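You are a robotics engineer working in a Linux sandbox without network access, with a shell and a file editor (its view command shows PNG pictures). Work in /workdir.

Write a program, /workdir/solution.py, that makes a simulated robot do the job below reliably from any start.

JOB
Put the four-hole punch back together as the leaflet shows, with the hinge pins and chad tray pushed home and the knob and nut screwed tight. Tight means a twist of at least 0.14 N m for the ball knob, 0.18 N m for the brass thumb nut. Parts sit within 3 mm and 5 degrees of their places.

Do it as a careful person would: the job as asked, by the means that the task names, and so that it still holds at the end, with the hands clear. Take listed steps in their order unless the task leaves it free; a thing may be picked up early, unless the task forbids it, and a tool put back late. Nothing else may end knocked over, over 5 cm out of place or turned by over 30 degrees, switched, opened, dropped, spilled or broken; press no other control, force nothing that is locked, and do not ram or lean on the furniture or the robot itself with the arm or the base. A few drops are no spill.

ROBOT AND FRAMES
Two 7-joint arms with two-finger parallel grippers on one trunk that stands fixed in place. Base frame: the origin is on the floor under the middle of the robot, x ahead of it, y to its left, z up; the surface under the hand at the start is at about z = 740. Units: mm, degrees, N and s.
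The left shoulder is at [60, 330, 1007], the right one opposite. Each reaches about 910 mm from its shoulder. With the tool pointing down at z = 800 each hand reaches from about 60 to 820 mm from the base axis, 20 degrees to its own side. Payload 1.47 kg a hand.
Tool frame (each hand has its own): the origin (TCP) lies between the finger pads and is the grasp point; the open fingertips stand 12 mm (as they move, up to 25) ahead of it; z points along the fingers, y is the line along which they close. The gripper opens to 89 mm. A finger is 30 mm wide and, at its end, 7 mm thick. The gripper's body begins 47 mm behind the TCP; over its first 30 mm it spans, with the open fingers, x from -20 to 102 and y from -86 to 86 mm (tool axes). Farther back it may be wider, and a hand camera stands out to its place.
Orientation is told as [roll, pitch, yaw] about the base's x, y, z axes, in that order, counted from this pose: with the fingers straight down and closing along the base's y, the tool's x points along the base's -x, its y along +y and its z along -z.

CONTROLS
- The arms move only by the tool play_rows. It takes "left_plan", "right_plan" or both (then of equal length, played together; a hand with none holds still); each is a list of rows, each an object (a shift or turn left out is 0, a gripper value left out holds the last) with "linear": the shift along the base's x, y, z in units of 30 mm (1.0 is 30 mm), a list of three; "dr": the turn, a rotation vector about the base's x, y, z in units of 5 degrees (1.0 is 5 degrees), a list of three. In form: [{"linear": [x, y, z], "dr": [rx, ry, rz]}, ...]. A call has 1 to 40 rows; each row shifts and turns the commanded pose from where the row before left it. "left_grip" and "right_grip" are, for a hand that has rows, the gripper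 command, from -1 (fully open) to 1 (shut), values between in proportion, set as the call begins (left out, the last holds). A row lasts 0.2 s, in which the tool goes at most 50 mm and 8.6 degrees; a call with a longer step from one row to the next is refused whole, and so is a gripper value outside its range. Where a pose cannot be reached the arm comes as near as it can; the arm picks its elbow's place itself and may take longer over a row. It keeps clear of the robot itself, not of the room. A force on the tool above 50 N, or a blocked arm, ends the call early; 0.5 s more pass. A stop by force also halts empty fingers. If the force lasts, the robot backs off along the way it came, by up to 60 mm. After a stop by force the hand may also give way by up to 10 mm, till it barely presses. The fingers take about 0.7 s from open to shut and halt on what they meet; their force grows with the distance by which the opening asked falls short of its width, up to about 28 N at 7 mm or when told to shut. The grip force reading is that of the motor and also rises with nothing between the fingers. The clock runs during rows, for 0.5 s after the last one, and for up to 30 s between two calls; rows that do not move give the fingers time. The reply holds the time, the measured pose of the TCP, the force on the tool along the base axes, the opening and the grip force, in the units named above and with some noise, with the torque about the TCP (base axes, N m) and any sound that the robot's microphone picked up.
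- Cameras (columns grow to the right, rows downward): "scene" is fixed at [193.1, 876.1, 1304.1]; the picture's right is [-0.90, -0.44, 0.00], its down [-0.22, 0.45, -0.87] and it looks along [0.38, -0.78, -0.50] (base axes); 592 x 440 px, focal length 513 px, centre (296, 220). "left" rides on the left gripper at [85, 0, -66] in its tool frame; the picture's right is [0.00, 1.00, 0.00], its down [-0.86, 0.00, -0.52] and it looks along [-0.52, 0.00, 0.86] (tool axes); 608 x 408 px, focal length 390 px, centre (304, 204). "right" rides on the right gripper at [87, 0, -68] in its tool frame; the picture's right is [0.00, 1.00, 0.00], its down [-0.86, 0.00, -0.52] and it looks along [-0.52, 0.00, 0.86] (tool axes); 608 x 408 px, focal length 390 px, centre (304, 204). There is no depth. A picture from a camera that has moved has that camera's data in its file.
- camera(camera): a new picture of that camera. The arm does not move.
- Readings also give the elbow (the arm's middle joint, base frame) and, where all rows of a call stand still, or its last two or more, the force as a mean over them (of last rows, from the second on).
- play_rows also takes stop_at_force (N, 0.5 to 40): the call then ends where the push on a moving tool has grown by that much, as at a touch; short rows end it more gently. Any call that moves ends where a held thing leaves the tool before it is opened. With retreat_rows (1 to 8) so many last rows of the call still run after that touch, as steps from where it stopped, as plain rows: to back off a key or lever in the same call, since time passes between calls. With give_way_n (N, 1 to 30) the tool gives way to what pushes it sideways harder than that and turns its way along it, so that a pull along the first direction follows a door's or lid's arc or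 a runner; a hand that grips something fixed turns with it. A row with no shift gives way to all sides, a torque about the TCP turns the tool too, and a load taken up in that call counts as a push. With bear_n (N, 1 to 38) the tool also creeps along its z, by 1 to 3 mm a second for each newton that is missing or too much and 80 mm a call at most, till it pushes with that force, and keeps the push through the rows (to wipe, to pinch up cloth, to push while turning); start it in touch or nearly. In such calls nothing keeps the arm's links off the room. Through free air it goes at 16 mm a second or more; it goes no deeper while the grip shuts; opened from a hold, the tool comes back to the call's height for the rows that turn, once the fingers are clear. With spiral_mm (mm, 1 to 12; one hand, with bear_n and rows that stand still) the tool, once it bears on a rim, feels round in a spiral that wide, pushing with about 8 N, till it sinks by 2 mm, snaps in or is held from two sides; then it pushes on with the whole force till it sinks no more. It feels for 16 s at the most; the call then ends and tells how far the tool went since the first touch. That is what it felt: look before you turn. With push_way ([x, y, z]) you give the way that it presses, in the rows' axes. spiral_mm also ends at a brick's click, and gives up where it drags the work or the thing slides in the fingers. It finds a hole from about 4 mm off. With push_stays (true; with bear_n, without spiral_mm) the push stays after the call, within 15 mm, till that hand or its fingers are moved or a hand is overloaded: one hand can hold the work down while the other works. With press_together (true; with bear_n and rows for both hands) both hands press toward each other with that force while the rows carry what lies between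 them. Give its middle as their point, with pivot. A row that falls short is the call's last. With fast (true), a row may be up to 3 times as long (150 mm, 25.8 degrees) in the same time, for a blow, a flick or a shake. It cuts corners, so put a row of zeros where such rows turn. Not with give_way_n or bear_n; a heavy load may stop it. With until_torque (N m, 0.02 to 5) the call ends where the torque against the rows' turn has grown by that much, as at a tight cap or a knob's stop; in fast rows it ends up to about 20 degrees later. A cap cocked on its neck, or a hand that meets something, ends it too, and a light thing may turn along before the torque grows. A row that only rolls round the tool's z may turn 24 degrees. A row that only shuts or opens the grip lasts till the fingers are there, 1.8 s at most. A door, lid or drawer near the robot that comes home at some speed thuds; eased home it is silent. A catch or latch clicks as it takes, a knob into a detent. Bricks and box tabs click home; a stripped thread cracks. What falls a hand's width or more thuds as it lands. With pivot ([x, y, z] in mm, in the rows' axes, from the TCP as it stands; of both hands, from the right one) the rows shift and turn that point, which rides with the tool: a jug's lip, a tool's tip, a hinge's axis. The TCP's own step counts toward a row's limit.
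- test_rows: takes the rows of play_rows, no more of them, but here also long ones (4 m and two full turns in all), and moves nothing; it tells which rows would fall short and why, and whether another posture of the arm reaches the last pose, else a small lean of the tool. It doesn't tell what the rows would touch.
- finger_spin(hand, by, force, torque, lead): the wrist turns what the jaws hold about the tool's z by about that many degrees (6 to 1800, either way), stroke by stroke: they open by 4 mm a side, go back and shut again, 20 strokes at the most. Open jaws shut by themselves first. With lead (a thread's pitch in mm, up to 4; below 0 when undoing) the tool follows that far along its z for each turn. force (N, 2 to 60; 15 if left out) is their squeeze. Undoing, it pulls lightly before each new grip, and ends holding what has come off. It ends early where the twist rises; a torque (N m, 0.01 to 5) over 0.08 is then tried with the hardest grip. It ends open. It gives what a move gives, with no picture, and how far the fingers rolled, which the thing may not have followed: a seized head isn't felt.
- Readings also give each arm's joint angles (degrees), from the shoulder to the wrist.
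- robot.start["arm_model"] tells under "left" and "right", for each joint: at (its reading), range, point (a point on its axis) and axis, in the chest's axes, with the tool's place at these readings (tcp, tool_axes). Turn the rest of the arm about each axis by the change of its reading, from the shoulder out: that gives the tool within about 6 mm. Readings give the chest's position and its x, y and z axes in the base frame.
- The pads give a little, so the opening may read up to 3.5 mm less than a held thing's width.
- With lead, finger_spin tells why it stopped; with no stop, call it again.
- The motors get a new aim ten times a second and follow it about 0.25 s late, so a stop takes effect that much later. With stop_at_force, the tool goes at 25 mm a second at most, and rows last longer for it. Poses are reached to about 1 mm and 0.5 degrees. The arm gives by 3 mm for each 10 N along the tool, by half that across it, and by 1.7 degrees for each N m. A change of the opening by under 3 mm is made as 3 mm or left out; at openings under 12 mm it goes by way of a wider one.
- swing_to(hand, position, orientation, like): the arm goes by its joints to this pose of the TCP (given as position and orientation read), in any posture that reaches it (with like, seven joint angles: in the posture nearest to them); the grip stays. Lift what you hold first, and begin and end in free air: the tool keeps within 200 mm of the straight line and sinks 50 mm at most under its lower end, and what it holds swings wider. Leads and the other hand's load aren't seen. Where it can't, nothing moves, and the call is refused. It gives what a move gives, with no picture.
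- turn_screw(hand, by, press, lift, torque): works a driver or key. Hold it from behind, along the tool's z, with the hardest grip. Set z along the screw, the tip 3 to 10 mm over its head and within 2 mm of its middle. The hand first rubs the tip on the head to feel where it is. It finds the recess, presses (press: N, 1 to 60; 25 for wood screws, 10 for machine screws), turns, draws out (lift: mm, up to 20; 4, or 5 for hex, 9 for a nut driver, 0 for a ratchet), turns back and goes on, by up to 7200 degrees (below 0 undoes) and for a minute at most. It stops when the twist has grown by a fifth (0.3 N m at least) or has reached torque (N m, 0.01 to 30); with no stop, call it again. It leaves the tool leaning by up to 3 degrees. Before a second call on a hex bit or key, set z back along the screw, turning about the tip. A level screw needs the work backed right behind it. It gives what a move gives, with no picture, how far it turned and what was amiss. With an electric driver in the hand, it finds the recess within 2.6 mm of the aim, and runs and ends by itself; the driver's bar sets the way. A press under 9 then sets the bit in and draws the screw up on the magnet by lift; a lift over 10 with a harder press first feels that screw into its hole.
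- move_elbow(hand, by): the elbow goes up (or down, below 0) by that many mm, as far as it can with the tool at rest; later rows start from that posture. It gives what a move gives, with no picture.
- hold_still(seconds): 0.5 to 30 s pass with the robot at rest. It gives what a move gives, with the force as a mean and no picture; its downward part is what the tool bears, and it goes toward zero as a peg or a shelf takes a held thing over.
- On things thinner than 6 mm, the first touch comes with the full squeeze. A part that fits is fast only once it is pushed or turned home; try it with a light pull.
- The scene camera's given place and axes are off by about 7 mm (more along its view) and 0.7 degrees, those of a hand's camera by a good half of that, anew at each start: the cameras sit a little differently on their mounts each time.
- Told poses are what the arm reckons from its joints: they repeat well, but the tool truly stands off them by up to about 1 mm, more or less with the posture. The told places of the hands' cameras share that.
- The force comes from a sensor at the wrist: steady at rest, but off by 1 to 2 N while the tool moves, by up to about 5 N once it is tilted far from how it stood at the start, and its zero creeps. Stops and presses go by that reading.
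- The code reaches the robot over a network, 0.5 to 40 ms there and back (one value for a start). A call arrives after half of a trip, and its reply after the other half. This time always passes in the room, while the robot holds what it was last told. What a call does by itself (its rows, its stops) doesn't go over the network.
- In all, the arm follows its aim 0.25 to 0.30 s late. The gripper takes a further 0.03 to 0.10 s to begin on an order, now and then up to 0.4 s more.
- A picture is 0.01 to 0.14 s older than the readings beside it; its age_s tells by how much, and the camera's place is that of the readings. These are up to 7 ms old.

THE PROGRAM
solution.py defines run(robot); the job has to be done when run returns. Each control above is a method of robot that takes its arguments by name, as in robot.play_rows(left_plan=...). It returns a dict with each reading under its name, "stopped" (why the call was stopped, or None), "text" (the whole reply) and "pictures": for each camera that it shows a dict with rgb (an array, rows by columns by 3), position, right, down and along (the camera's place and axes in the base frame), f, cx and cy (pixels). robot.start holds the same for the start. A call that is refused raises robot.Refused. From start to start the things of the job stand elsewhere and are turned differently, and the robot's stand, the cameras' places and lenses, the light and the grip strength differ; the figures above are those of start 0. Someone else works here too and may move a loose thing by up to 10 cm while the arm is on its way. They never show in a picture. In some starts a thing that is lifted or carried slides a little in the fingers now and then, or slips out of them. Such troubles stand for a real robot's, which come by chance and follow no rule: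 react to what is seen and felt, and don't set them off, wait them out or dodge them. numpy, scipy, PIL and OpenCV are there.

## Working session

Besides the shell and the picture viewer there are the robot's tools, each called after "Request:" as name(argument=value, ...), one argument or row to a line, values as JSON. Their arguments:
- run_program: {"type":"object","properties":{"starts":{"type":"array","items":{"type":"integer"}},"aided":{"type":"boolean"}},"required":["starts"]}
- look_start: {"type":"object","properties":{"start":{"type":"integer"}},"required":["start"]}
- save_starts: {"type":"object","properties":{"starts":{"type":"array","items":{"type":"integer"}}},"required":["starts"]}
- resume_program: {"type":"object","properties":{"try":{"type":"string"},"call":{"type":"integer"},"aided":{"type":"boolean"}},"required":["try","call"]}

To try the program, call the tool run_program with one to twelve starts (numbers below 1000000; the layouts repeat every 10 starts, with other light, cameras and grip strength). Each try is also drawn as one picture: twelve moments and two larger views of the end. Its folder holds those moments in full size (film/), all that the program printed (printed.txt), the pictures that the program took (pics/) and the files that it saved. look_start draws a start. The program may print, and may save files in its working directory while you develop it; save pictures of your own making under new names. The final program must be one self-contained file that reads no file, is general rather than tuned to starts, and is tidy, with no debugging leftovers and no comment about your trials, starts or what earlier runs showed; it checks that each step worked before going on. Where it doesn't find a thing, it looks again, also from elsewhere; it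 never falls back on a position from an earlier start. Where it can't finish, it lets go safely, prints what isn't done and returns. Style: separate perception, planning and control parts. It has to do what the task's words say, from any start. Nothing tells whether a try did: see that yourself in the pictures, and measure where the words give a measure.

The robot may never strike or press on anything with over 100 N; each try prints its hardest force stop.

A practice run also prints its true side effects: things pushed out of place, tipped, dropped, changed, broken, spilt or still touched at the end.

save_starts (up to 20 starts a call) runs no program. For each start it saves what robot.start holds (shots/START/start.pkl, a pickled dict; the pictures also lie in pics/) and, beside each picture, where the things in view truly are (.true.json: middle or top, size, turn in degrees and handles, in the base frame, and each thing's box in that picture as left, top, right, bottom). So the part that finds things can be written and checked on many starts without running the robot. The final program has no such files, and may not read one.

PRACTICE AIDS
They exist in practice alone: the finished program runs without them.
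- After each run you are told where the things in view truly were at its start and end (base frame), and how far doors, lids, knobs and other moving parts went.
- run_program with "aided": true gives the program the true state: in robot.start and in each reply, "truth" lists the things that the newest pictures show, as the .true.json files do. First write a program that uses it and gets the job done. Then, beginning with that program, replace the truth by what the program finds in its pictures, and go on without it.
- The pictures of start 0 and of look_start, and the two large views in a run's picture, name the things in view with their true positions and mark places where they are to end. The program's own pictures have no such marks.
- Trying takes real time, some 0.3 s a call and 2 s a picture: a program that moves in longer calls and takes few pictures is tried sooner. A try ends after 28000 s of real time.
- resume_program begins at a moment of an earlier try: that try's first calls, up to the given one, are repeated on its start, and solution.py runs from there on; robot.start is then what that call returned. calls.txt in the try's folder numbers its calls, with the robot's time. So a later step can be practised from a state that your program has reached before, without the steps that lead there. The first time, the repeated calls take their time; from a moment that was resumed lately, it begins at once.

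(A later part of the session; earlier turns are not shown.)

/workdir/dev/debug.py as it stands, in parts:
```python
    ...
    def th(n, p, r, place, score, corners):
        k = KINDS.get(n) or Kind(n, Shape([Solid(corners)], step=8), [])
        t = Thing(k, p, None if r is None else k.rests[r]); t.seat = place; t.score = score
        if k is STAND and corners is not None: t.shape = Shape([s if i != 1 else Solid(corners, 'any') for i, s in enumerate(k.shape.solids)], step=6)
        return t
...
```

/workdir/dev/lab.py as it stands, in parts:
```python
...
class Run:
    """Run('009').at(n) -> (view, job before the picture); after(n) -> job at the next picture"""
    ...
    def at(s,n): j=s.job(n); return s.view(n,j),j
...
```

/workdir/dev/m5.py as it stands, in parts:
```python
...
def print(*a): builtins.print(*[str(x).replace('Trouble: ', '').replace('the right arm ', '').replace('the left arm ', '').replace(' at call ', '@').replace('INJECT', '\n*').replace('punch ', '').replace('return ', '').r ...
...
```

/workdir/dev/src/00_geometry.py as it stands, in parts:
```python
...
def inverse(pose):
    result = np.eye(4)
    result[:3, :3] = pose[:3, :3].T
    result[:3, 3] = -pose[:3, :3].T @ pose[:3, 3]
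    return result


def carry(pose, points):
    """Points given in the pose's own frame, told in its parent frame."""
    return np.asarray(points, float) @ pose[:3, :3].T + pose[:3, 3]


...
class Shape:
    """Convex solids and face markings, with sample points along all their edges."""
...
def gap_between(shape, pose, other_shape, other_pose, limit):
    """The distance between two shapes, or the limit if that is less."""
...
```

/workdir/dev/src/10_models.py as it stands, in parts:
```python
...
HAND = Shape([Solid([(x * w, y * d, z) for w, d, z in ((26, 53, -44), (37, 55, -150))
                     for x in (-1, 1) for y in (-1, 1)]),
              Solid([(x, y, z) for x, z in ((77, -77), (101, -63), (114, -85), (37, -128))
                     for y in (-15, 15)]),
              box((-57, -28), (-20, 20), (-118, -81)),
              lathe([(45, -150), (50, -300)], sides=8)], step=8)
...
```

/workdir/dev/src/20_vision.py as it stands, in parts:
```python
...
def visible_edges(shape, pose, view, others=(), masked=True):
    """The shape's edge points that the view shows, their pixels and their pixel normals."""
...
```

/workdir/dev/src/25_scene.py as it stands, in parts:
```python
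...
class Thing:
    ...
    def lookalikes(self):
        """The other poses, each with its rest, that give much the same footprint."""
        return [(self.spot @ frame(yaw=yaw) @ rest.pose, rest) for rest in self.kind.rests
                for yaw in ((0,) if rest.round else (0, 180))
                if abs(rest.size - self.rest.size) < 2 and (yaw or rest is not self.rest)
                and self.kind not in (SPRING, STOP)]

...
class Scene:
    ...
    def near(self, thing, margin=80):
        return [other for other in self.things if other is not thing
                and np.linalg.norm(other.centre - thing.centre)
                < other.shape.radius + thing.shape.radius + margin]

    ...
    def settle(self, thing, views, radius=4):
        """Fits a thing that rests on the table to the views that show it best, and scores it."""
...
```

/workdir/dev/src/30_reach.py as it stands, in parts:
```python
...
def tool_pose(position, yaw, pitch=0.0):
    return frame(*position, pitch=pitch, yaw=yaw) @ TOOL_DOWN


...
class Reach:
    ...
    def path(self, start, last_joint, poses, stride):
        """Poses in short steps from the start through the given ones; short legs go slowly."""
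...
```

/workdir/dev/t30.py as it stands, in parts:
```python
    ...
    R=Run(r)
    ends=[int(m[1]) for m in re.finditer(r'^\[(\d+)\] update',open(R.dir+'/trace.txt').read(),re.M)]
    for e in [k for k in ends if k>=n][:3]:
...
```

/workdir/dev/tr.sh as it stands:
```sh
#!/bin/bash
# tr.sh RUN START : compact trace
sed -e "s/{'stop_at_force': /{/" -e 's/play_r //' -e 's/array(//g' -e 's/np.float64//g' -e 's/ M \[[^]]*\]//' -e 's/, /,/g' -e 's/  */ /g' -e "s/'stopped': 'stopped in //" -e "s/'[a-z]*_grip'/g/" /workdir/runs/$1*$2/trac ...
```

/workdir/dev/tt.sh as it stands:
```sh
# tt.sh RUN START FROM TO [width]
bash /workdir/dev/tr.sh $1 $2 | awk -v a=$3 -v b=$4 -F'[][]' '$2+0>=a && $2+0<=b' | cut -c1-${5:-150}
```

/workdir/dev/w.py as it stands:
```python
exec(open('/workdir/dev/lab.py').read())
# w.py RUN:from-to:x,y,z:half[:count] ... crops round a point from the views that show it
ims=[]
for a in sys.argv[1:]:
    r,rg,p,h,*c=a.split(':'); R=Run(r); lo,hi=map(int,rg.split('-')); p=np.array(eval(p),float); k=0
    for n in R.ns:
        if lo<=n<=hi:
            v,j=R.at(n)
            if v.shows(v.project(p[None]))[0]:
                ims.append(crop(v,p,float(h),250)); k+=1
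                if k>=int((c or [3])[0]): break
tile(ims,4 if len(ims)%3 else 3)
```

Request:
run_program(
  starts=[110,112,114,115,116,117,118,119],
  aided=true,
)

```text
start 110: the program ran to its end; ended at 1293 s after 775 calls; force stops 0; side effects: none; picture: runs/033_start110/film.png
truly, at the start (base frame, mm): punch bed middle [619.0, 12.0, 785.0], turned -91.0 degrees; punch head middle [495.0, -112.0, 746.0], turned -136.0 degrees; return spring middle [655.0, 514.0, 744.0], turned 33.0 degrees; punch pin middle [853.0, 255.0, 757.0], turned -107.0 degrees; punch head middle [538.0, -408.0, 746.0], turned 96.0 degrees; return spring middle [612.0, 383.0, 744.0], turned 24.0 degrees; punch pin middle [760.0, 410.0, 757.0], turned 25.0 degrees; punch head middle [572.0, -241.0, 746.0], turned -97.0 degrees; return spring middle [427.0, 99.0, 744.0], turned -95.0 degrees; punch pin middle [611.0, 327.0, 757.0], turned 36.0 degrees; punch head middle [684.0, -309.0, 746.0], turned 123.0 degrees; return spring middle [714.0, 364.0, 744.0], turned 38.0 degrees; punch pin middle [705.0, 485.0, 757.0], turned 6.0 degrees; punch lever plate middle [456.0, 292.0, 744.0], turned -91.0 degrees; hinge pin middle [419.0, 51.0, 741.0], turned -37.0 degrees; hinge pin middle [359.0, -25.0, 741.0], turned -8.0 degrees
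truly, at the end (base frame, mm): punch bed middle [619.0, 12.0, 785.0], turned -91.0 degrees; punch head middle [632.0, 132.0, 772.0], turned -90.0 degrees; punch pin middle [615.0, 132.0, 787.0], turned -33.0 degrees; punch head middle [629.0, -28.0, 772.0], turned -91.0 degrees; return spring middle [614.0, 52.0, 790.0], turned -7.0 degrees; punch head middle [630.0, 52.0, 772.0], turned -91.0 degrees; return spring middle [615.0, 132.0, 790.0], turned -80.0 degrees; punch head middle [628.0, -108.0, 772.0], turned -91.0 degrees; punch lever plate middle [596.0, 13.0, 822.0], turned -91.0 degrees; hinge pin middle [658.0, 163.0, 826.0], turned 1.0 degrees; paper stop middle [591.0, 174.0, 766.0], turned -91.0 degrees; chad tray middle [583.0, 13.0, 749.0], turned -91.0 degrees; ball knob middle [546.0, 14.0, 835.0], turned -73.0 degrees; brass thumb nut middle [591.0, 173.0, 780.0], turned -104.0 degrees
Trouble: the fingers missed the return spring.
 at call 264
Trouble: the left arm stopped in row 5 (left hand): the held thing left the tool; the commanded pose is now the measured one.
 at call 496
left []

start 112: the program ran to its end; ended at 637 s after 349 calls; force stops 0; side effects: none; picture: runs/033_start112/film.png
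truly, at the start (base frame, mm): punch bed middle [529.0, 160.0, 784.0], turned -83.0 degrees; punch head middle [586.0, -203.0, 744.0], turned 126.0 degrees; return spring middle [622.0, 671.0, 742.0], turned 100.0 degrees; punch pin middle [428.0, 573.0, 755.0], turned 115.0 degrees; punch head middle [654.0, -164.0, 744.0], turned -7.0 degrees; return spring middle [598.0, 624.0, 742.0], turned -116.0 degrees; punch pin middle [444.0, 659.0, 755.0], turned -29.0 degrees; punch head middle [575.0, -84.0, 744.0], turned -163.0 degrees; return spring middle [439.0, 536.0, 742.0], turned 177.0 degrees; punch pin middle [655.0, 426.0, 755.0], turned -9.0 degrees; punch head middle [512.0, -245.0, 744.0], turned 124.0 degrees; return spring middle [459.0, 479.0, 742.0], turned 64.0 degrees; punch pin middle [308.0, 624.0, 755.0], turned -174.0 degrees; punch lever plate middle [316.0, 404.0, 743.0], turned -74.0 degrees; hinge pin middle [334.0, 130.0, 739.0], turned 8.0 degrees; hinge pin middle [426.0, 109.0, 739.0], turned -28.0 degrees
truly, at the end (base frame, mm): punch bed middle [529.0, 160.0, 784.0], turned -83.0 degrees; punch head middle [544.0, 122.0, 770.0], turned -83.0 degrees; punch pin middle [428.0, 573.0, 755.0], turned 115.0 degrees; punch head middle [554.0, 42.0, 770.0], turned -83.0 degrees; return spring middle [598.0, 624.0, 742.0], turned -116.0 degrees; punch pin middle [444.0, 659.0, 755.0], turned -29.0 degrees; punch head middle [575.0, -84.0, 744.0], turned -163.0 degrees; return spring middle [439.0, 536.0, 742.0], turned 177.0 degrees; punch pin middle [655.0, 426.0, 755.0], turned -9.0 degrees; punch head middle [535.0, 201.0, 770.0], turned -83.0 degrees; return spring middle [459.0, 479.0, 742.0], turned 64.0 degrees; punch pin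 middle [308.0, 624.0, 755.0], turned -174.0 degrees; punch lever plate middle [316.0, 404.0, 743.0], turned -74.0 degrees; hinge pin middle [334.0, 130.0, 739.0], turned 8.0 degrees; hinge pin middle [426.0, 109.0, 739.0], turned -28.0 degrees; paper stop middle [418.0, 180.0, 738.0], turned -66.0 degrees
Trouble: the fingers met something.
 at call 153
Trouble: the fingers met something.
 at call 181
Trouble: the fingers met something.
 at call 208
Trouble: the fingers met something.
 at call 236
Trouble: the fingers met something.
 at call 263
Trouble: the fingers met something.
 at call 291
Trouble: the fingers met something.
 at call 318
Trouble: the fingers met something.
left ['punch head 4']
ain and again")
<run_path>.Lost: the same step failed again and again

start 114: the program ran to its end; ended at 1526 s after 900 calls; force stops 0; side effects: none; picture: runs/033_start114/film.png
truly, at the start (base frame, mm): punch bed middle [615.0, 48.0, 793.0], turned -91.0 degrees; punch head middle [738.0, -260.0, 754.0], turned 42.0 degrees; return spring middle [686.0, 339.0, 752.0], turned -3.0 degrees; punch pin middle [723.0, 350.0, 765.0], turned 26.0 degrees; punch head middle [566.0, -358.0, 754.0], turned -127.0 degrees; return spring middle [645.0, 456.0, 752.0], turned -88.0 degrees; punch pin middle [818.0, 264.0, 765.0], turned 136.0 degrees; punch head middle [688.0, -342.0, 754.0], turned -152.0 degrees; return spring middle [528.0, 68.0, 752.0], turned -27.0 degrees; punch pin middle [615.0, 485.0, 765.0], turned -171.0 degrees; punch head middle [514.0, -142.0, 754.0], turned -31.0 degrees; return spring middle [694.0, 423.0, 752.0], turned 43.0 degrees; punch pin middle [532.0, -35.0, 765.0], turned 92.0 degrees; punch lever plate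 middle [440.0, 311.0, 752.0], turned -89.0 degrees; hinge pin middle [449.0, -23.0, 748.0], turned -22.0 degrees; hinge pin middle [386.0, 78.0, 748.0], turned -30.0 degrees
truly, at the end (base frame, mm): punch bed middle [615.0, 48.0, 793.0], turned -91.0 degrees; punch head middle [625.0, 8.0, 780.0], turned -90.0 degrees; punch pin middle [607.0, -72.0, 795.0], turned -5.0 degrees; punch head middle [626.0, 88.0, 780.0], turned -90.0 degrees; return spring middle [609.0, 87.0, 798.0], turned -134.0 degrees; punch pin middle [610.0, 168.0, 795.0], turned -147.0 degrees; punch head middle [624.0, -72.0, 780.0], turned -90.0 degrees; return spring middle [610.0, 168.0, 798.0], turned -12.0 degrees; punch pin middle [609.0, 88.0, 795.0], turned 168.0 degrees; punch head middle [627.0, 168.0, 780.0], turned -90.0 degrees; return spring middle [607.0, -73.0, 798.0], turned -2.0 degrees; punch lever plate middle [593.0, 49.0, 830.0], turned -91.0 degrees; hinge pin middle [649.0, -102.0, 834.0], turned -175.0 degrees; hinge pin middle [653.0, 198.0, 834.0], turned -172.0 degrees; paper stop middle [586.0, 210.0, 774.0], turned -91.0 degrees; chad tray middle [579.0, 48.0, 757.0], turned -91.0 degrees
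Trouble: the left arm stopped in row 27 (left hand): the held thing left the tool; the commanded pose is now the measured one.
 at call 305
Trouble: the punch pin is not where it was.
 at call 373
Trouble: the fingers missed the punch pin.
 at call 397
Trouble: the fingers missed the punch pin.
 at call 423
Trouble: the thumb nut is not where it was.
 at call 705
Trouble: the left arm stopped in row 3 (left hand): the held thing left the tool; the commanded pose is now the measured one.
 at call 748
left []

start 115: the program ran to its end; ended at 1246 s after 716 calls; force stops 0; side effects: none; picture: runs/033_start115/film.png
truly, at the start (base frame, mm): punch bed middle [520.0, 134.0, 792.0], turned -91.0 degrees; punch head middle [599.0, -111.0, 752.0], turned 97.0 degrees; return spring middle [641.0, 484.0, 750.0], turned -10.0 degrees; punch pin middle [449.0, 578.0, 763.0], turned -62.0 degrees; punch head middle [487.0, -105.0, 752.0], turned 9.0 degrees; return spring middle [662.0, 399.0, 750.0], turned 122.0 degrees; punch pin middle [441.0, 452.0, 763.0], turned -54.0 degrees; punch head middle [593.0, -281.0, 752.0], turned 13.0 degrees; return spring middle [483.0, 596.0, 750.0], turned -59.0 degrees; punch pin middle [504.0, 638.0, 763.0], turned -5.0 degrees; punch head middle [607.0, -186.0, 752.0], turned -36.0 degrees; return spring middle [228.0, 267.0, 750.0], turned -37.0 degrees; punch pin middle [599.0, 504.0, 763.0], turned -160.0 degrees; punch lever plate middle [345.0, 407.0, 751.0], turned -85.0 degrees; hinge pin middle [329.0, 79.0, 747.0], turned -20.0 degrees; hinge pin middle [273.0, 118.0, 747.0], turned 11.0 degrees
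truly, at the end (base frame, mm): punch bed middle [520.0, 134.0, 792.0], turned -91.0 degrees; punch head middle [530.0, 174.0, 778.0], turned -90.0 degrees; punch pin middle [514.0, 174.0, 794.0], turned -107.0 degrees; punch head middle [532.0, 255.0, 778.0], turned -91.0 degrees; punch pin middle [515.0, 255.0, 794.0], turned -84.0 degrees; punch head middle [530.0, 94.0, 778.0], turned -90.0 degrees; return spring middle [514.0, 174.0, 797.0], turned -104.0 degrees; punch head middle [528.0, 14.0, 778.0], turned -90.0 degrees; return spring middle [515.0, 255.0, 797.0], turned -21.0 degrees; punch lever plate middle [497.0, 135.0, 829.0], turned -91.0 degrees; hinge pin middle [557.0, 284.0, 832.0], turned -171.0 degrees; paper stop middle [491.0, 295.0, 772.0], turned 89.0 degrees; chad tray middle [483.0, 135.0, 755.0], turned -91.0 degrees; ball knob middle [446.0, 136.0, 841.0], turned -106.0 degrees; brass thumb nut middle [491.0, 295.0, 787.0], turned 3.0 degrees; pin block middle [530.0, 447.0, 752.0], turned -87.0 degrees
Trouble: the fingers missed the return spring.
 at call 181
left []

start 116: the program ran to its end; ended at 1152 s after 687 calls; force stops 0; side effects: none; picture: runs/033_start116/film.png
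truly, at the start (base frame, mm): punch bed middle [549.0, 173.0, 802.0], turned -86.0 degrees; punch head middle [443.0, 56.0, 763.0], turned -109.0 degrees; return spring middle [524.0, 587.0, 761.0], turned -92.0 degrees; punch pin middle [440.0, 259.0, 774.0], turned 108.0 degrees; punch head middle [531.0, -136.0, 763.0], turned 109.0 degrees; return spring middle [637.0, 428.0, 761.0], turned 22.0 degrees; punch pin middle [485.0, 411.0, 774.0], turned 75.0 degrees; punch head middle [582.0, -205.0, 763.0], turned 91.0 degrees; return spring middle [469.0, 489.0, 761.0], turned 112.0 degrees; punch pin middle [562.0, 596.0, 774.0], turned -3.0 degrees; punch head middle [753.0, -115.0, 763.0], turned 19.0 degrees; return spring middle [428.0, 118.0, 761.0], turned -160.0 degrees; punch pin middle [387.0, 144.0, 774.0], turned -63.0 degrees; punch lever plate middle [358.0, 422.0, 761.0], turned -85.0 degrees; hinge pin middle [324.0, 219.0, 758.0], turned -26.0 degrees; hinge pin middle [336.0, 94.0, 758.0], turned -3.0 degrees
truly, at the end (base frame, mm): punch bed middle [549.0, 173.0, 802.0], turned -86.0 degrees; punch head middle [550.0, 293.0, 789.0], turned -85.0 degrees; punch head middle [556.0, 213.0, 789.0], turned -86.0 degrees; punch head middle [562.0, 134.0, 789.0], turned -85.0 degrees; return spring middle [539.0, 212.0, 807.0], turned 72.0 degrees; punch head middle [568.0, 54.0, 789.0], turned -85.0 degrees; return spring middle [533.0, 291.0, 807.0], turned -140.0 degrees; punch lever plate middle [526.0, 171.0, 839.0], turned -86.0 degrees; hinge pin middle [573.0, 326.0, 843.0], turned 14.0 degrees; paper stop middle [506.0, 331.0, 783.0], turned 95.0 degrees; chad tray middle [512.0, 170.0, 766.0], turned -86.0 degrees; ball knob middle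 [476.0, 167.0, 852.0], turned -123.0 degrees; brass thumb nut middle [505.0, 330.0, 797.0], turned 103.0 degrees; pin block middle [567.0, 476.0, 763.0], turned -87.0 degrees; desk speaker middle [557.0, 782.0, 813.0], turned -87.0 degrees
left []

start 117: the program ran to its end; ended at 542 s after 280 calls; force stops 0; side effects: none; picture: runs/033_start117/film.png
truly, at the start (base frame, mm): punch bed middle [551.0, -154.0, 795.0], turned -91.0 degrees; punch head middle [260.0, -312.0, 755.0], turned -176.0 degrees; return spring middle [619.0, 276.0, 753.0], turned -102.0 degrees; punch pin middle [520.0, 202.0, 766.0], turned 61.0 degrees; punch head middle [535.0, -599.0, 755.0], turned -29.0 degrees; return spring middle [720.0, 73.0, 753.0], turned -48.0 degrees; punch pin middle [431.0, -115.0, 766.0], turned -128.0 degrees; punch head middle [572.0, -412.0, 755.0], turned -92.0 degrees; return spring middle [639.0, 77.0, 753.0], turned 162.0 degrees; punch pin middle [463.0, -48.0, 766.0], turned -109.0 degrees; punch head middle [455.0, -482.0, 755.0], turned 69.0 degrees; return spring middle [700.0, 214.0, 753.0], turned 79.0 degrees; punch pin middle [537.0, 342.0, 766.0], turned 58.0 degrees; punch lever plate middle [350.0, 102.0, 754.0], turned -91.0 degrees; hinge pin middle [355.0, -196.0, 750.0], turned -15.0 degrees; hinge pin middle [277.0, -145.0, 750.0], turned 6.0 degrees
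truly, at the end (base frame, mm): punch bed middle [551.0, -154.0, 795.0], turned -91.0 degrees; punch head middle [260.0, -312.0, 755.0], turned -176.0 degrees; return spring middle [619.0, 276.0, 753.0], turned -102.0 degrees; punch pin middle [520.0, 202.0, 766.0], turned 61.0 degrees; punch head middle [559.0, -274.0, 781.0], turned -92.0 degrees; return spring middle [720.0, 73.0, 753.0], turned -48.0 degrees; punch pin middle [431.0, -115.0, 766.0], turned -128.0 degrees; punch head middle [563.0, -114.0, 781.0], turned -91.0 degrees; return spring middle [639.0, 77.0, 753.0], turned 162.0 degrees; punch pin middle [463.0, -48.0, 766.0], turned -109.0 degrees; punch head middle [561.0, -194.0, 781.0], turned -91.0 degrees; return spring middle [700.0, 214.0, 753.0], turned 79.0 degrees; punch pin middle [537.0, 342.0, 766.0], turned 58.0 degrees; punch lever plate middle [350.0, 102.0, 754.0], turned -91.0 degrees; hinge pin middle [355.0, -196.0, 750.0], turned -15.0 degrees; hinge pin middle [277.0, -145.0, 750.0], turned 6.0 degrees
Trouble: the fingers missed the punch head.
 at call 103
Trouble: the punch head is not where it was.
 at call 178
Trouble: the punch head is not where it was.
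 at call 192
Trouble: the punch head is not where it was.
 at call 208
Trouble: the punch head is not where it was.
 at call 222
Trouble: the punch head is not where it was.
 at call 236
Trouble: the punch head is not where it was.
 at call 250
Trouble: the punch head is not where it was.
 at call 264
Trouble: the punch head is not where it was.
left ['punch head 4']
ain and again")
<run_path>.Lost: the same step failed again and again

start 118: the program ran to its end; ended at 1394 s after 813 calls; force stops 0; side effects: none; picture: runs/033_start118/film.png
truly, at the start (base frame, mm): punch bed middle [603.0, 36.0, 792.0], turned -87.0 degrees; punch head middle [606.0, -294.0, 753.0], turned 57.0 degrees; return spring middle [382.0, 449.0, 751.0], turned -177.0 degrees; punch pin middle [608.0, 521.0, 764.0], turned -24.0 degrees; punch head middle [729.0, -274.0, 753.0], turned 116.0 degrees; return spring middle [563.0, 289.0, 751.0], turned 114.0 degrees; punch pin middle [685.0, 272.0, 745.0], turned -170.0 degrees; punch head middle [486.0, -261.0, 753.0], turned 63.0 degrees; return spring middle [693.0, 358.0, 751.0], turned 102.0 degrees; punch pin middle [609.0, 446.0, 764.0], turned -51.0 degrees; punch head middle [515.0, -373.0, 753.0], turned -71.0 degrees; return spring middle [548.0, 356.0, 751.0], turned -126.0 degrees; punch pin middle [535.0, 520.0, 764.0], turned -20.0 degrees; punch lever plate middle [397.0, 261.0, 751.0], turned -109.0 degrees; hinge pin middle [401.0, 23.0, 748.0], turned 32.0 degrees; hinge pin middle [469.0, -164.0, 748.0], turned 40.0 degrees
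truly, at the end (base frame, mm): punch bed middle [603.0, 36.0, 792.0], turned -87.0 degrees; punch head middle [612.0, 76.0, 779.0], turned -87.0 degrees; return spring middle [591.0, 156.0, 797.0], turned 156.0 degrees; punch head middle [619.0, -83.0, 779.0], turned -86.0 degrees; punch pin middle [591.0, 156.0, 794.0], turned 140.0 degrees; punch head middle [608.0, 156.0, 779.0], turned -87.0 degrees; punch head middle [615.0, -3.0, 779.0], turned -86.0 degrees; return spring middle [595.0, 75.0, 797.0], turned -155.0 degrees; punch pin middle [595.0, 75.0, 794.0], turned -78.0 degrees; punch lever plate middle [581.0, 36.0, 829.0], turned -87.0 degrees; paper stop middle [565.0, 195.0, 773.0], turned -87.0 degrees; chad tray middle [567.0, 34.0, 756.0], turned -87.0 degrees; ball knob middle [531.0, 33.0, 842.0], turned 19.0 degrees; brass thumb nut middle [565.0, 195.0, 787.0], turned 91.0 degrees; grey printer plug middle [443.0, 629.0, 745.0], turned -178.0 degrees; grey printer plug middle [487.0, 631.0, 745.0], turned -178.0 degrees
Trouble: the lever plate does not go in.
 at call 425
Trouble: the left arm stopped in row 19 (left hand): the held thing left the tool; the commanded pose is now the measured one.
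 at call 428
Trouble: the thumb nut is not where it was.
 at call 661
left []

start 119: the program ran to its end; ended at 1481 s after 882 calls; force stops 0; side effects: none; picture: runs/033_start119/film.png
truly, at the start (base frame, mm): punch bed middle [590.0, -96.0, 786.0], turned -95.0 degrees; punch head middle [543.0, -326.0, 747.0], turned 4.0 degrees; return spring middle [493.0, 354.0, 745.0], turned -103.0 degrees; punch pin middle [722.0, 220.0, 758.0], turned -146.0 degrees; punch head middle [529.0, -440.0, 747.0], turned 130.0 degrees; return spring middle [515.0, -17.0, 745.0], turned -82.0 degrees; punch pin middle [794.0, 268.0, 758.0], turned -101.0 degrees; punch head middle [498.0, -516.0, 747.0], turned 31.0 degrees; return spring middle [717.0, 396.0, 745.0], turned -82.0 degrees; punch pin middle [714.0, 154.0, 758.0], turned -140.0 degrees; punch head middle [661.0, -438.0, 747.0], turned 162.0 degrees; return spring middle [534.0, 118.0, 745.0], turned 68.0 degrees; punch pin middle [725.0, 362.0, 758.0], turned -174.0 degrees; punch lever plate middle [440.0, 176.0, 745.0], turned -95.0 degrees; hinge pin middle [364.0, -1.0, 742.0], turned -34.0 degrees; hinge pin middle [469.0, -18.0, 742.0], turned 14.0 degrees
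truly, at the end (base frame, mm): punch bed middle [590.0, -96.0, 786.0], turned -95.0 degrees; punch head middle [604.0, -57.0, 773.0], turned -95.0 degrees; return spring middle [594.0, 24.0, 792.0], turned -124.0 degrees; punch head middle [597.0, -137.0, 773.0], turned -94.0 degrees; punch pin middle [594.0, 23.0, 788.0], turned -10.0 degrees; punch head middle [590.0, -217.0, 773.0], turned -94.0 degrees; return spring middle [573.0, -215.0, 792.0], turned 168.0 degrees; punch pin middle [573.0, -215.0, 788.0], turned -71.0 degrees; punch head middle [611.0, 22.0, 773.0], turned -94.0 degrees; punch lever plate middle [567.0, -93.0, 824.0], turned -95.0 degrees; hinge pin middle [639.0, 51.0, 827.0], turned -3.0 degrees; hinge pin middle [613.0, -248.0, 827.0], turned 8.0 degrees; paper stop middle [573.0, 67.0, 767.0], turned 85.0 degrees; chad tray middle [554.0, -92.0, 750.0], turned -95.0 degrees; ball knob middle [517.0, -89.0, 836.0], turned 29.0 degrees; brass thumb nut middle [573.0, 67.0, 781.0], turned 155.0 degrees
Trouble: the right arm stopped in row 6 (right hand): the held thing left the tool; the commanded pose is now the measured one.
 at call 78
Trouble: the right arm stopped in row 9 (right hand): the held thing left the tool; the commanded pose is now the measured one.
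 at call 287
Trouble: the left arm stopped in row 10 (left hand): the held thing left the tool; the commanded pose is now the measured one.
 at call 362
Trouble: the chad tray does not go in.
 at call 819
left []
```

```bash
cd /workdir/dev; sh tt.sh 033 112 142 153 175; sh tt.sh 033 112 178 181 175; sh tt.sh 033 117 172 178 150;  sh tt.sh 033 117 186 192 150; python w.py 033_start112:140-153:575,-84,744:70:2 033_start117:176-192:260,-312,755:60:4
```

```text
[142] 238.0 r 19 [330.1,-479.7,1049.9] [0.3,0.1,-59.7] F [-0.1,0.0,-0.3] w 31.7 0.0 j [5,-38,133,-134] el 1266.9 
[144] 240.8 l 11 [552.4,282.2,880.0] [0.1,-0.1,6.8] F [0.1,0.1,0.1] w 32.0 0.0 j [19,11,119,-170] el 1285.0 
[145] pick punch head [575. -84.47 744.46] left 11.3 [ 0. 0. -73.44] [0. 0. 6.74] [-3.5 0. 31.88]
[146] 241.6 l 1 {g: 0.29} [552.2,282.5,880.2] [0.1,-0.1,6.8] F [0.3,0.0,0.2] w 32.0 0.1 j [19,11,119,-170] el 1285.0 
[148] 250.9 l 40 [498.2,-109.8,821.3] [-0.1,0.0,-89.3] F [0.1,-0.1,0.6] w 32.0 0.1 j [60,40,87,127] el 1201.2 
[149] 253.6 l 11 [590.1,-134.3,817.0] [0.2,0.1,-73.6] F [0.1,-0.1,-0.1] w 32.0 0.0 j [50,62,49,141] el 1103.1 
[150] confirms punch head [ 0.5 -0.63 0. 0. 0. -0.11] 0.7 True
[152] 255.6 l 6 [569.7,-65.7,793.9] [-0.3,-0.2,-73.6] F [0.2,0.0,0.5] w 32.0 0.0 j [52,47,80,134] el 1170.0 
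[153] 257.7 l 7 {5} [569.1,-66.1,768.1] [0.3,0.1,-73.6] F [-0.3,-0.3,0.1] w 32.0 0.1 j [52,50,80,134] el 1159.9 {row 7 (left hand): touch'}
[153] TROUBLE
[153] ===== recover 153
[178] confirms punch head [ 0.56 -0.1 0. 0. 0. -0.3 ] 0.74 True
[180] 309.0 l 6 [569.0,-66.2,793.4] [0.2,-0.1,-73.4] F [0.0,0.4,0.2] w 32.0 0.1 j [59,49,80,130] el 1163.0 
[181] 311.2 l 7 {5} [569.6,-67.1,768.4] [0.4,-0.1,-73.4] F [-0.4,0.0,1.0] w 32.0 0.1 j [58,52,80,130] el 1151.9 {row 7 (left hand): touch'}
[181] TROUBLE
[181] ===== recover 181
[172] 268.7 r 1 {g: 0.28} [555.3,-114.2,800.0] [-0.2,-0.1,-1.2] F [0.6,0.6,0.3] w 31.6 0.2 j [-20,37,110,-131] el 1219.0 
[173] 270.2 r 5 [555.7,-113.9,839.4] [-0.2,-0.1,-1.2] F [0.8,0.7,0.4] w 31.6 0.0 j [-22,34,108,-133] el 1232.9 
[174] shortfall punch head 3 [-0.5 0.62]
[174] ===== punch head 4
[174] stopover 17s 0
[174] pick punch head [ 259.84 -311.91 754.91] right 11.1 [ 0. 20. 4.17] [ 0. 20. -0.] [-10.45 16.4 26.69]
[175] 288.8 r 1 {g: -0.49} [555.6,-113.9,839.3] [-0.2,-0.1,-1.2] F [0.5,0.6,0.3] w 66.8 0.0 j [-22,34,108,-133] el 1232.9 
[177] 291.5 r 10 [333.4,-305.6,825.2] [-0.2,19.9,4.1] F [0.7,0.4,0.3] w 66.8 0.1 j [-104,22,148,-160] el 1284.0 
[178] confirms punch head [ 32.7 14.65 11.8 -90. 0. -179.96] 0.74 False
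[178] TROUBLE
[178] ===== recover 178
[187] 300.8 r 12 [279.4,-245.1,972.3] [0.0,5.1,-105.0] F [0.4,0.1,0.2] w 88.8 0.1 j [-134,58,157,-38] el 1202.9 
[188] update 1s bed(550,-153)0/0.64 stan(728,-170)0/0.73 plat(350,102)0/0.72 rack(588,151)0/0.80 pin(355,-196)0/0.49 knob(366,-90)0/0.74 pin(520,202)0
[188] ===== punch head 4
[188] stopover 19s 4
[188] pick punch head [ 262.02 -312.84 753.71] right 26.4 [ 0. 50. -86.27] [ 0. -40. 90.] [-21.54 13. 4.25]
[189] 322.0 r 1 {g: 0.06} [279.3,-245.1,972.3] [0.0,5.1,-105.0] F [0.6,0.3,0.1] w 41.2 0.1 j [-134,58,157,-38] el 1202.9 
[191] 324.6 r 10 [272.2,-448.2,828.0] [-0.2,49.8,-86.4] F [0.4,0.0,0.5] w 41.2 0.0 j [-140,77,141,-102] el 1068.1 
[192] confirms punch head [ 33.23 11.8 14.6 -90. 0.34 180. ] 0.72 False
[192] TROUBLE
[192] ===== recover 192
```

View /workdir/pics/m.png

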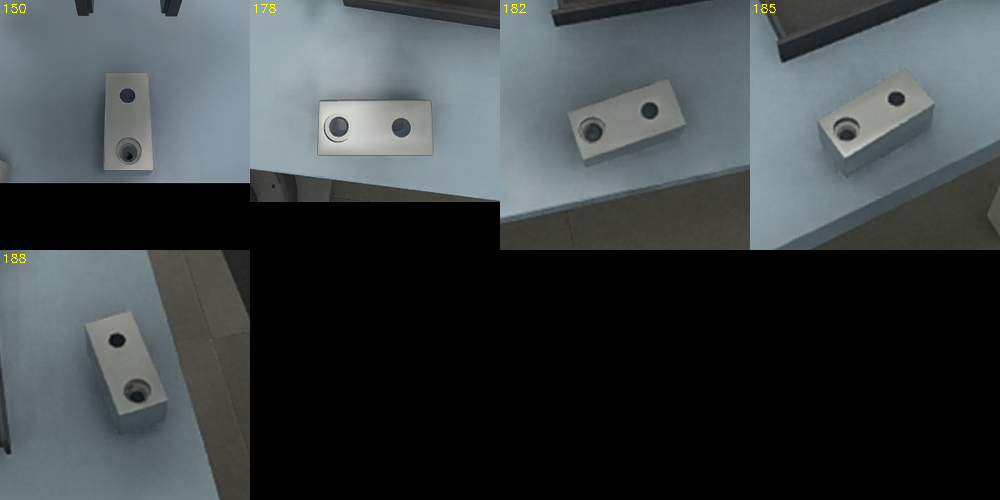

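```bash
cd /workdir/dev; cat > t33.py <<'E'
exec(open("lab.py").read())
import re,collections
D=collections.defaultdict(list)
for d in sys.argv[1:]:
    r=os.path.basename(d); R=Run(r); last=None
    for l in open(d+'/trace.txt'):
        m=re.match(r'\[(\d+)\] pick ([a-z ]+) \[(.*?)\]',l)
        if m: last=np.array(m[3].split(),float)
        m=re.match(r'\[(\d+)\] confirms ([a-z ]+) \[',l)
        if not m: continue
        v,j=R.at(int(m[1])); sc=j.scene; th=min([t for t in sc.things if t.rest],key=lambda t:np.linalg.norm(t.centre-last))
        if th.kind.large: continue
        sc.settle(th,[v],8)
        if th.evidence<-.04 or not th.lookalikes(): continue
        n=lambda:len(visible_edges(th.shape,th.pose,v,sc.near(th))[0])
        s0,n0,r0=th.score,n(),th.kind.rests.index(th.rest); o=[]
        for th.pose,th.rest in th.lookalikes(): sc.settle(th,[v]); o.append((th.score,n()))
        D[th.kind.name,r0].append((round(max((s-.25)*k for s,k in o)/((s0-.25)*n0),2),round(max(s for s,k in o)-s0,2),r[-3:]+':'+m[1]))
for k in sorted(D): print(k,len(D[k]),sorted(D[k])[-4:],'| mean',sorted(x[1] for x in D[k])[-4:])
E
python t33.py ../runs/03[0-3]* ../runs/028*; cat > /tmp/q.py <<'E'
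exec(open("lab.py").read())
R=Run('033_start112'); v,j=R.at(150); b=j.scene.bed
for z in (768,764):
    tool=tool_pose((569.3,-66.3,z),-73.5,0)
    print([round(float(gap_between(Shape([s],step=2),tool,b.shape,b.pose,50)),1) for s in HAND.solids],[(t.kind.name,round(float(gap_between(HAND,tool,t.shape,t.pose,50)),1)) for t in j.scene.things if gap_between(HAND,tool,t.shape,t.pose,50)<30])
    print(carry(inverse(tool)@b.pose,[(26.3,-140.6,104.5),(26.3,-150.8,104.5)]))
E
python /tmp/q.py; ls ../runs/033_start112/film | head -20; grep -n "HAND" *.py | head
```

```text
('ball knob', 0) 17 [(0.14, -0.48, 't90:483'), (0.16, -0.36, 't93:461'), (0.16, -0.35, 't93:481'), (0.19, -0.35, '108:759')] | mean [-0.36, -0.36, -0.35, -0.35]
('ball knob', 1) 3 [(-1.28, -0.25, '102:724'), (-0.8, -0.27, '108:712'), (-0.63, -0.35, '109:744')] | mean [-0.35, -0.27, -0.25]
('ball knob', 2) 10 [(-0.15, -0.35, '105:696'), (-0.08, -0.4, '105:732'), (0.28, -0.36, '105:748'), (0.51, -0.17, '102:740')] | mean [-0.4, -0.36, -0.35, -0.17]
('hinge pin', 0) 37 [(0.82, -0.0, '102:592'), (0.83, -0.01, 't90:458'), (0.83, 0.01, '108:588'), (0.85, 0.01, '116:430')] | mean [-0.01, -0.0, 0.01, 0.01]
('hinge pin', 1) 1 [(1.0, 0.0, '102:616')] | mean [0.0]
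('punch head', 0) 115 [(1.26, 0.1, '117:222'), (1.34, 0.12, '117:208'), (1.37, 0.13, '117:264'), (1.5, 0.16, '117:278')] | mean [0.11, 0.12, 0.13, 0.16]
('punch head', 1) 3 [(0.5, -0.19, 't85:299'), (0.59, -0.14, 't84:269'), (0.63, -0.09, 't84:313')] | mean [-0.19, -0.14, -0.09]
('punch head', 2) 3 [(0.62, -0.13, '119:184'), (0.7, -0.08, '119:168'), (5.89, 0.37, '117:236')] | mean [-0.13, -0.08, 0.37]
('punch head', 3) 3 [(0.39, -0.21, 't82:174'), (0.62, -0.06, 't85:227'), (2.2, 0.22, '117:192')] | mean [-0.21, -0.06, 0.22]
('punch head', 4) 6 [(0.46, -0.26, 't87:295'), (0.5, -0.23, 't85:323'), (0.6, -0.18, 't84:287'), (0.6, -0.14, 't84:328')] | mean [-0.18, -0.16, -0.14, -0.14]
('punch pin', 1) 25 [(0.24, -0.11, '119:451'), (0.37, -0.12, '109:466'), (1.81, 0.01, 't85:1283'), (11.86, 0.03, '114:392')] | mean [-0.11, -0.11, 0.01, 0.03]
('thumb nut', 0) 25 [(0.48, -0.28, '116:555'), (0.54, -0.26, '115:579'), (0.58, -0.27, '119:670'), (0.67, -0.27, '105:867')] | mean [-0.26, -0.26, -0.23, -0.21]
('thumb nut', 2) 3 [(0.04, -0.27, '109:1018'), (0.17, -0.28, '108:1080'), (0.35, -0.32, '108:1056')] | mean [-0.32, -0.28, -0.27]
[37.4, 6.4, 50.0, 50.0] [('bed', 6.4), ('leaflet stand', 10.5)]
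[[ 86.12  22.42 -68.63]
 [ 76.07  20.69 -68.63]]
[37.0, 5.7, 50.0, 50.0] [('bed', 6.0), ('leaflet stand', 10.5)]
[[ 86.12  22.42 -72.63]
 [ 76.07  20.69 -72.63]]
00_0s.png
01_30s.png
02_53s.png
03_94s.png
04_128s.png
05_160s.png
06_214s.png
07_267s.png
08_342s.png
09_408s.png
10_515s.png
11_637s.png
t20.py:6:    g=[gap_between(s,tool,t.shape,t.pose,80) for s in (HAND,fingers(67))]
t26.py:15:        print(h,s.costs[h][i].round(1),tool_angles(t),P.arms[h].reach.strain(t).round(1),[(o.kind.name,k,round(g,1)) for o in j.scene.things if o is not th for k,b in enumerate((fingers(round(w)),HAND)) for g in [gap_between(b,t,o.shape,o.pose,9)] if g<9])
```

```bash
cd /workdir/dev; wc -l src/*
```

```text
   204 src/00_geometry.py
   263 src/10_models.py
   324 src/20_vision.py
   515 src/25_scene.py
    90 src/30_reach.py
   399 src/35_plan.py
   187 src/40_arm.py
   513 src/50_job.py
    13 src/60_run.py
  2508 total
```

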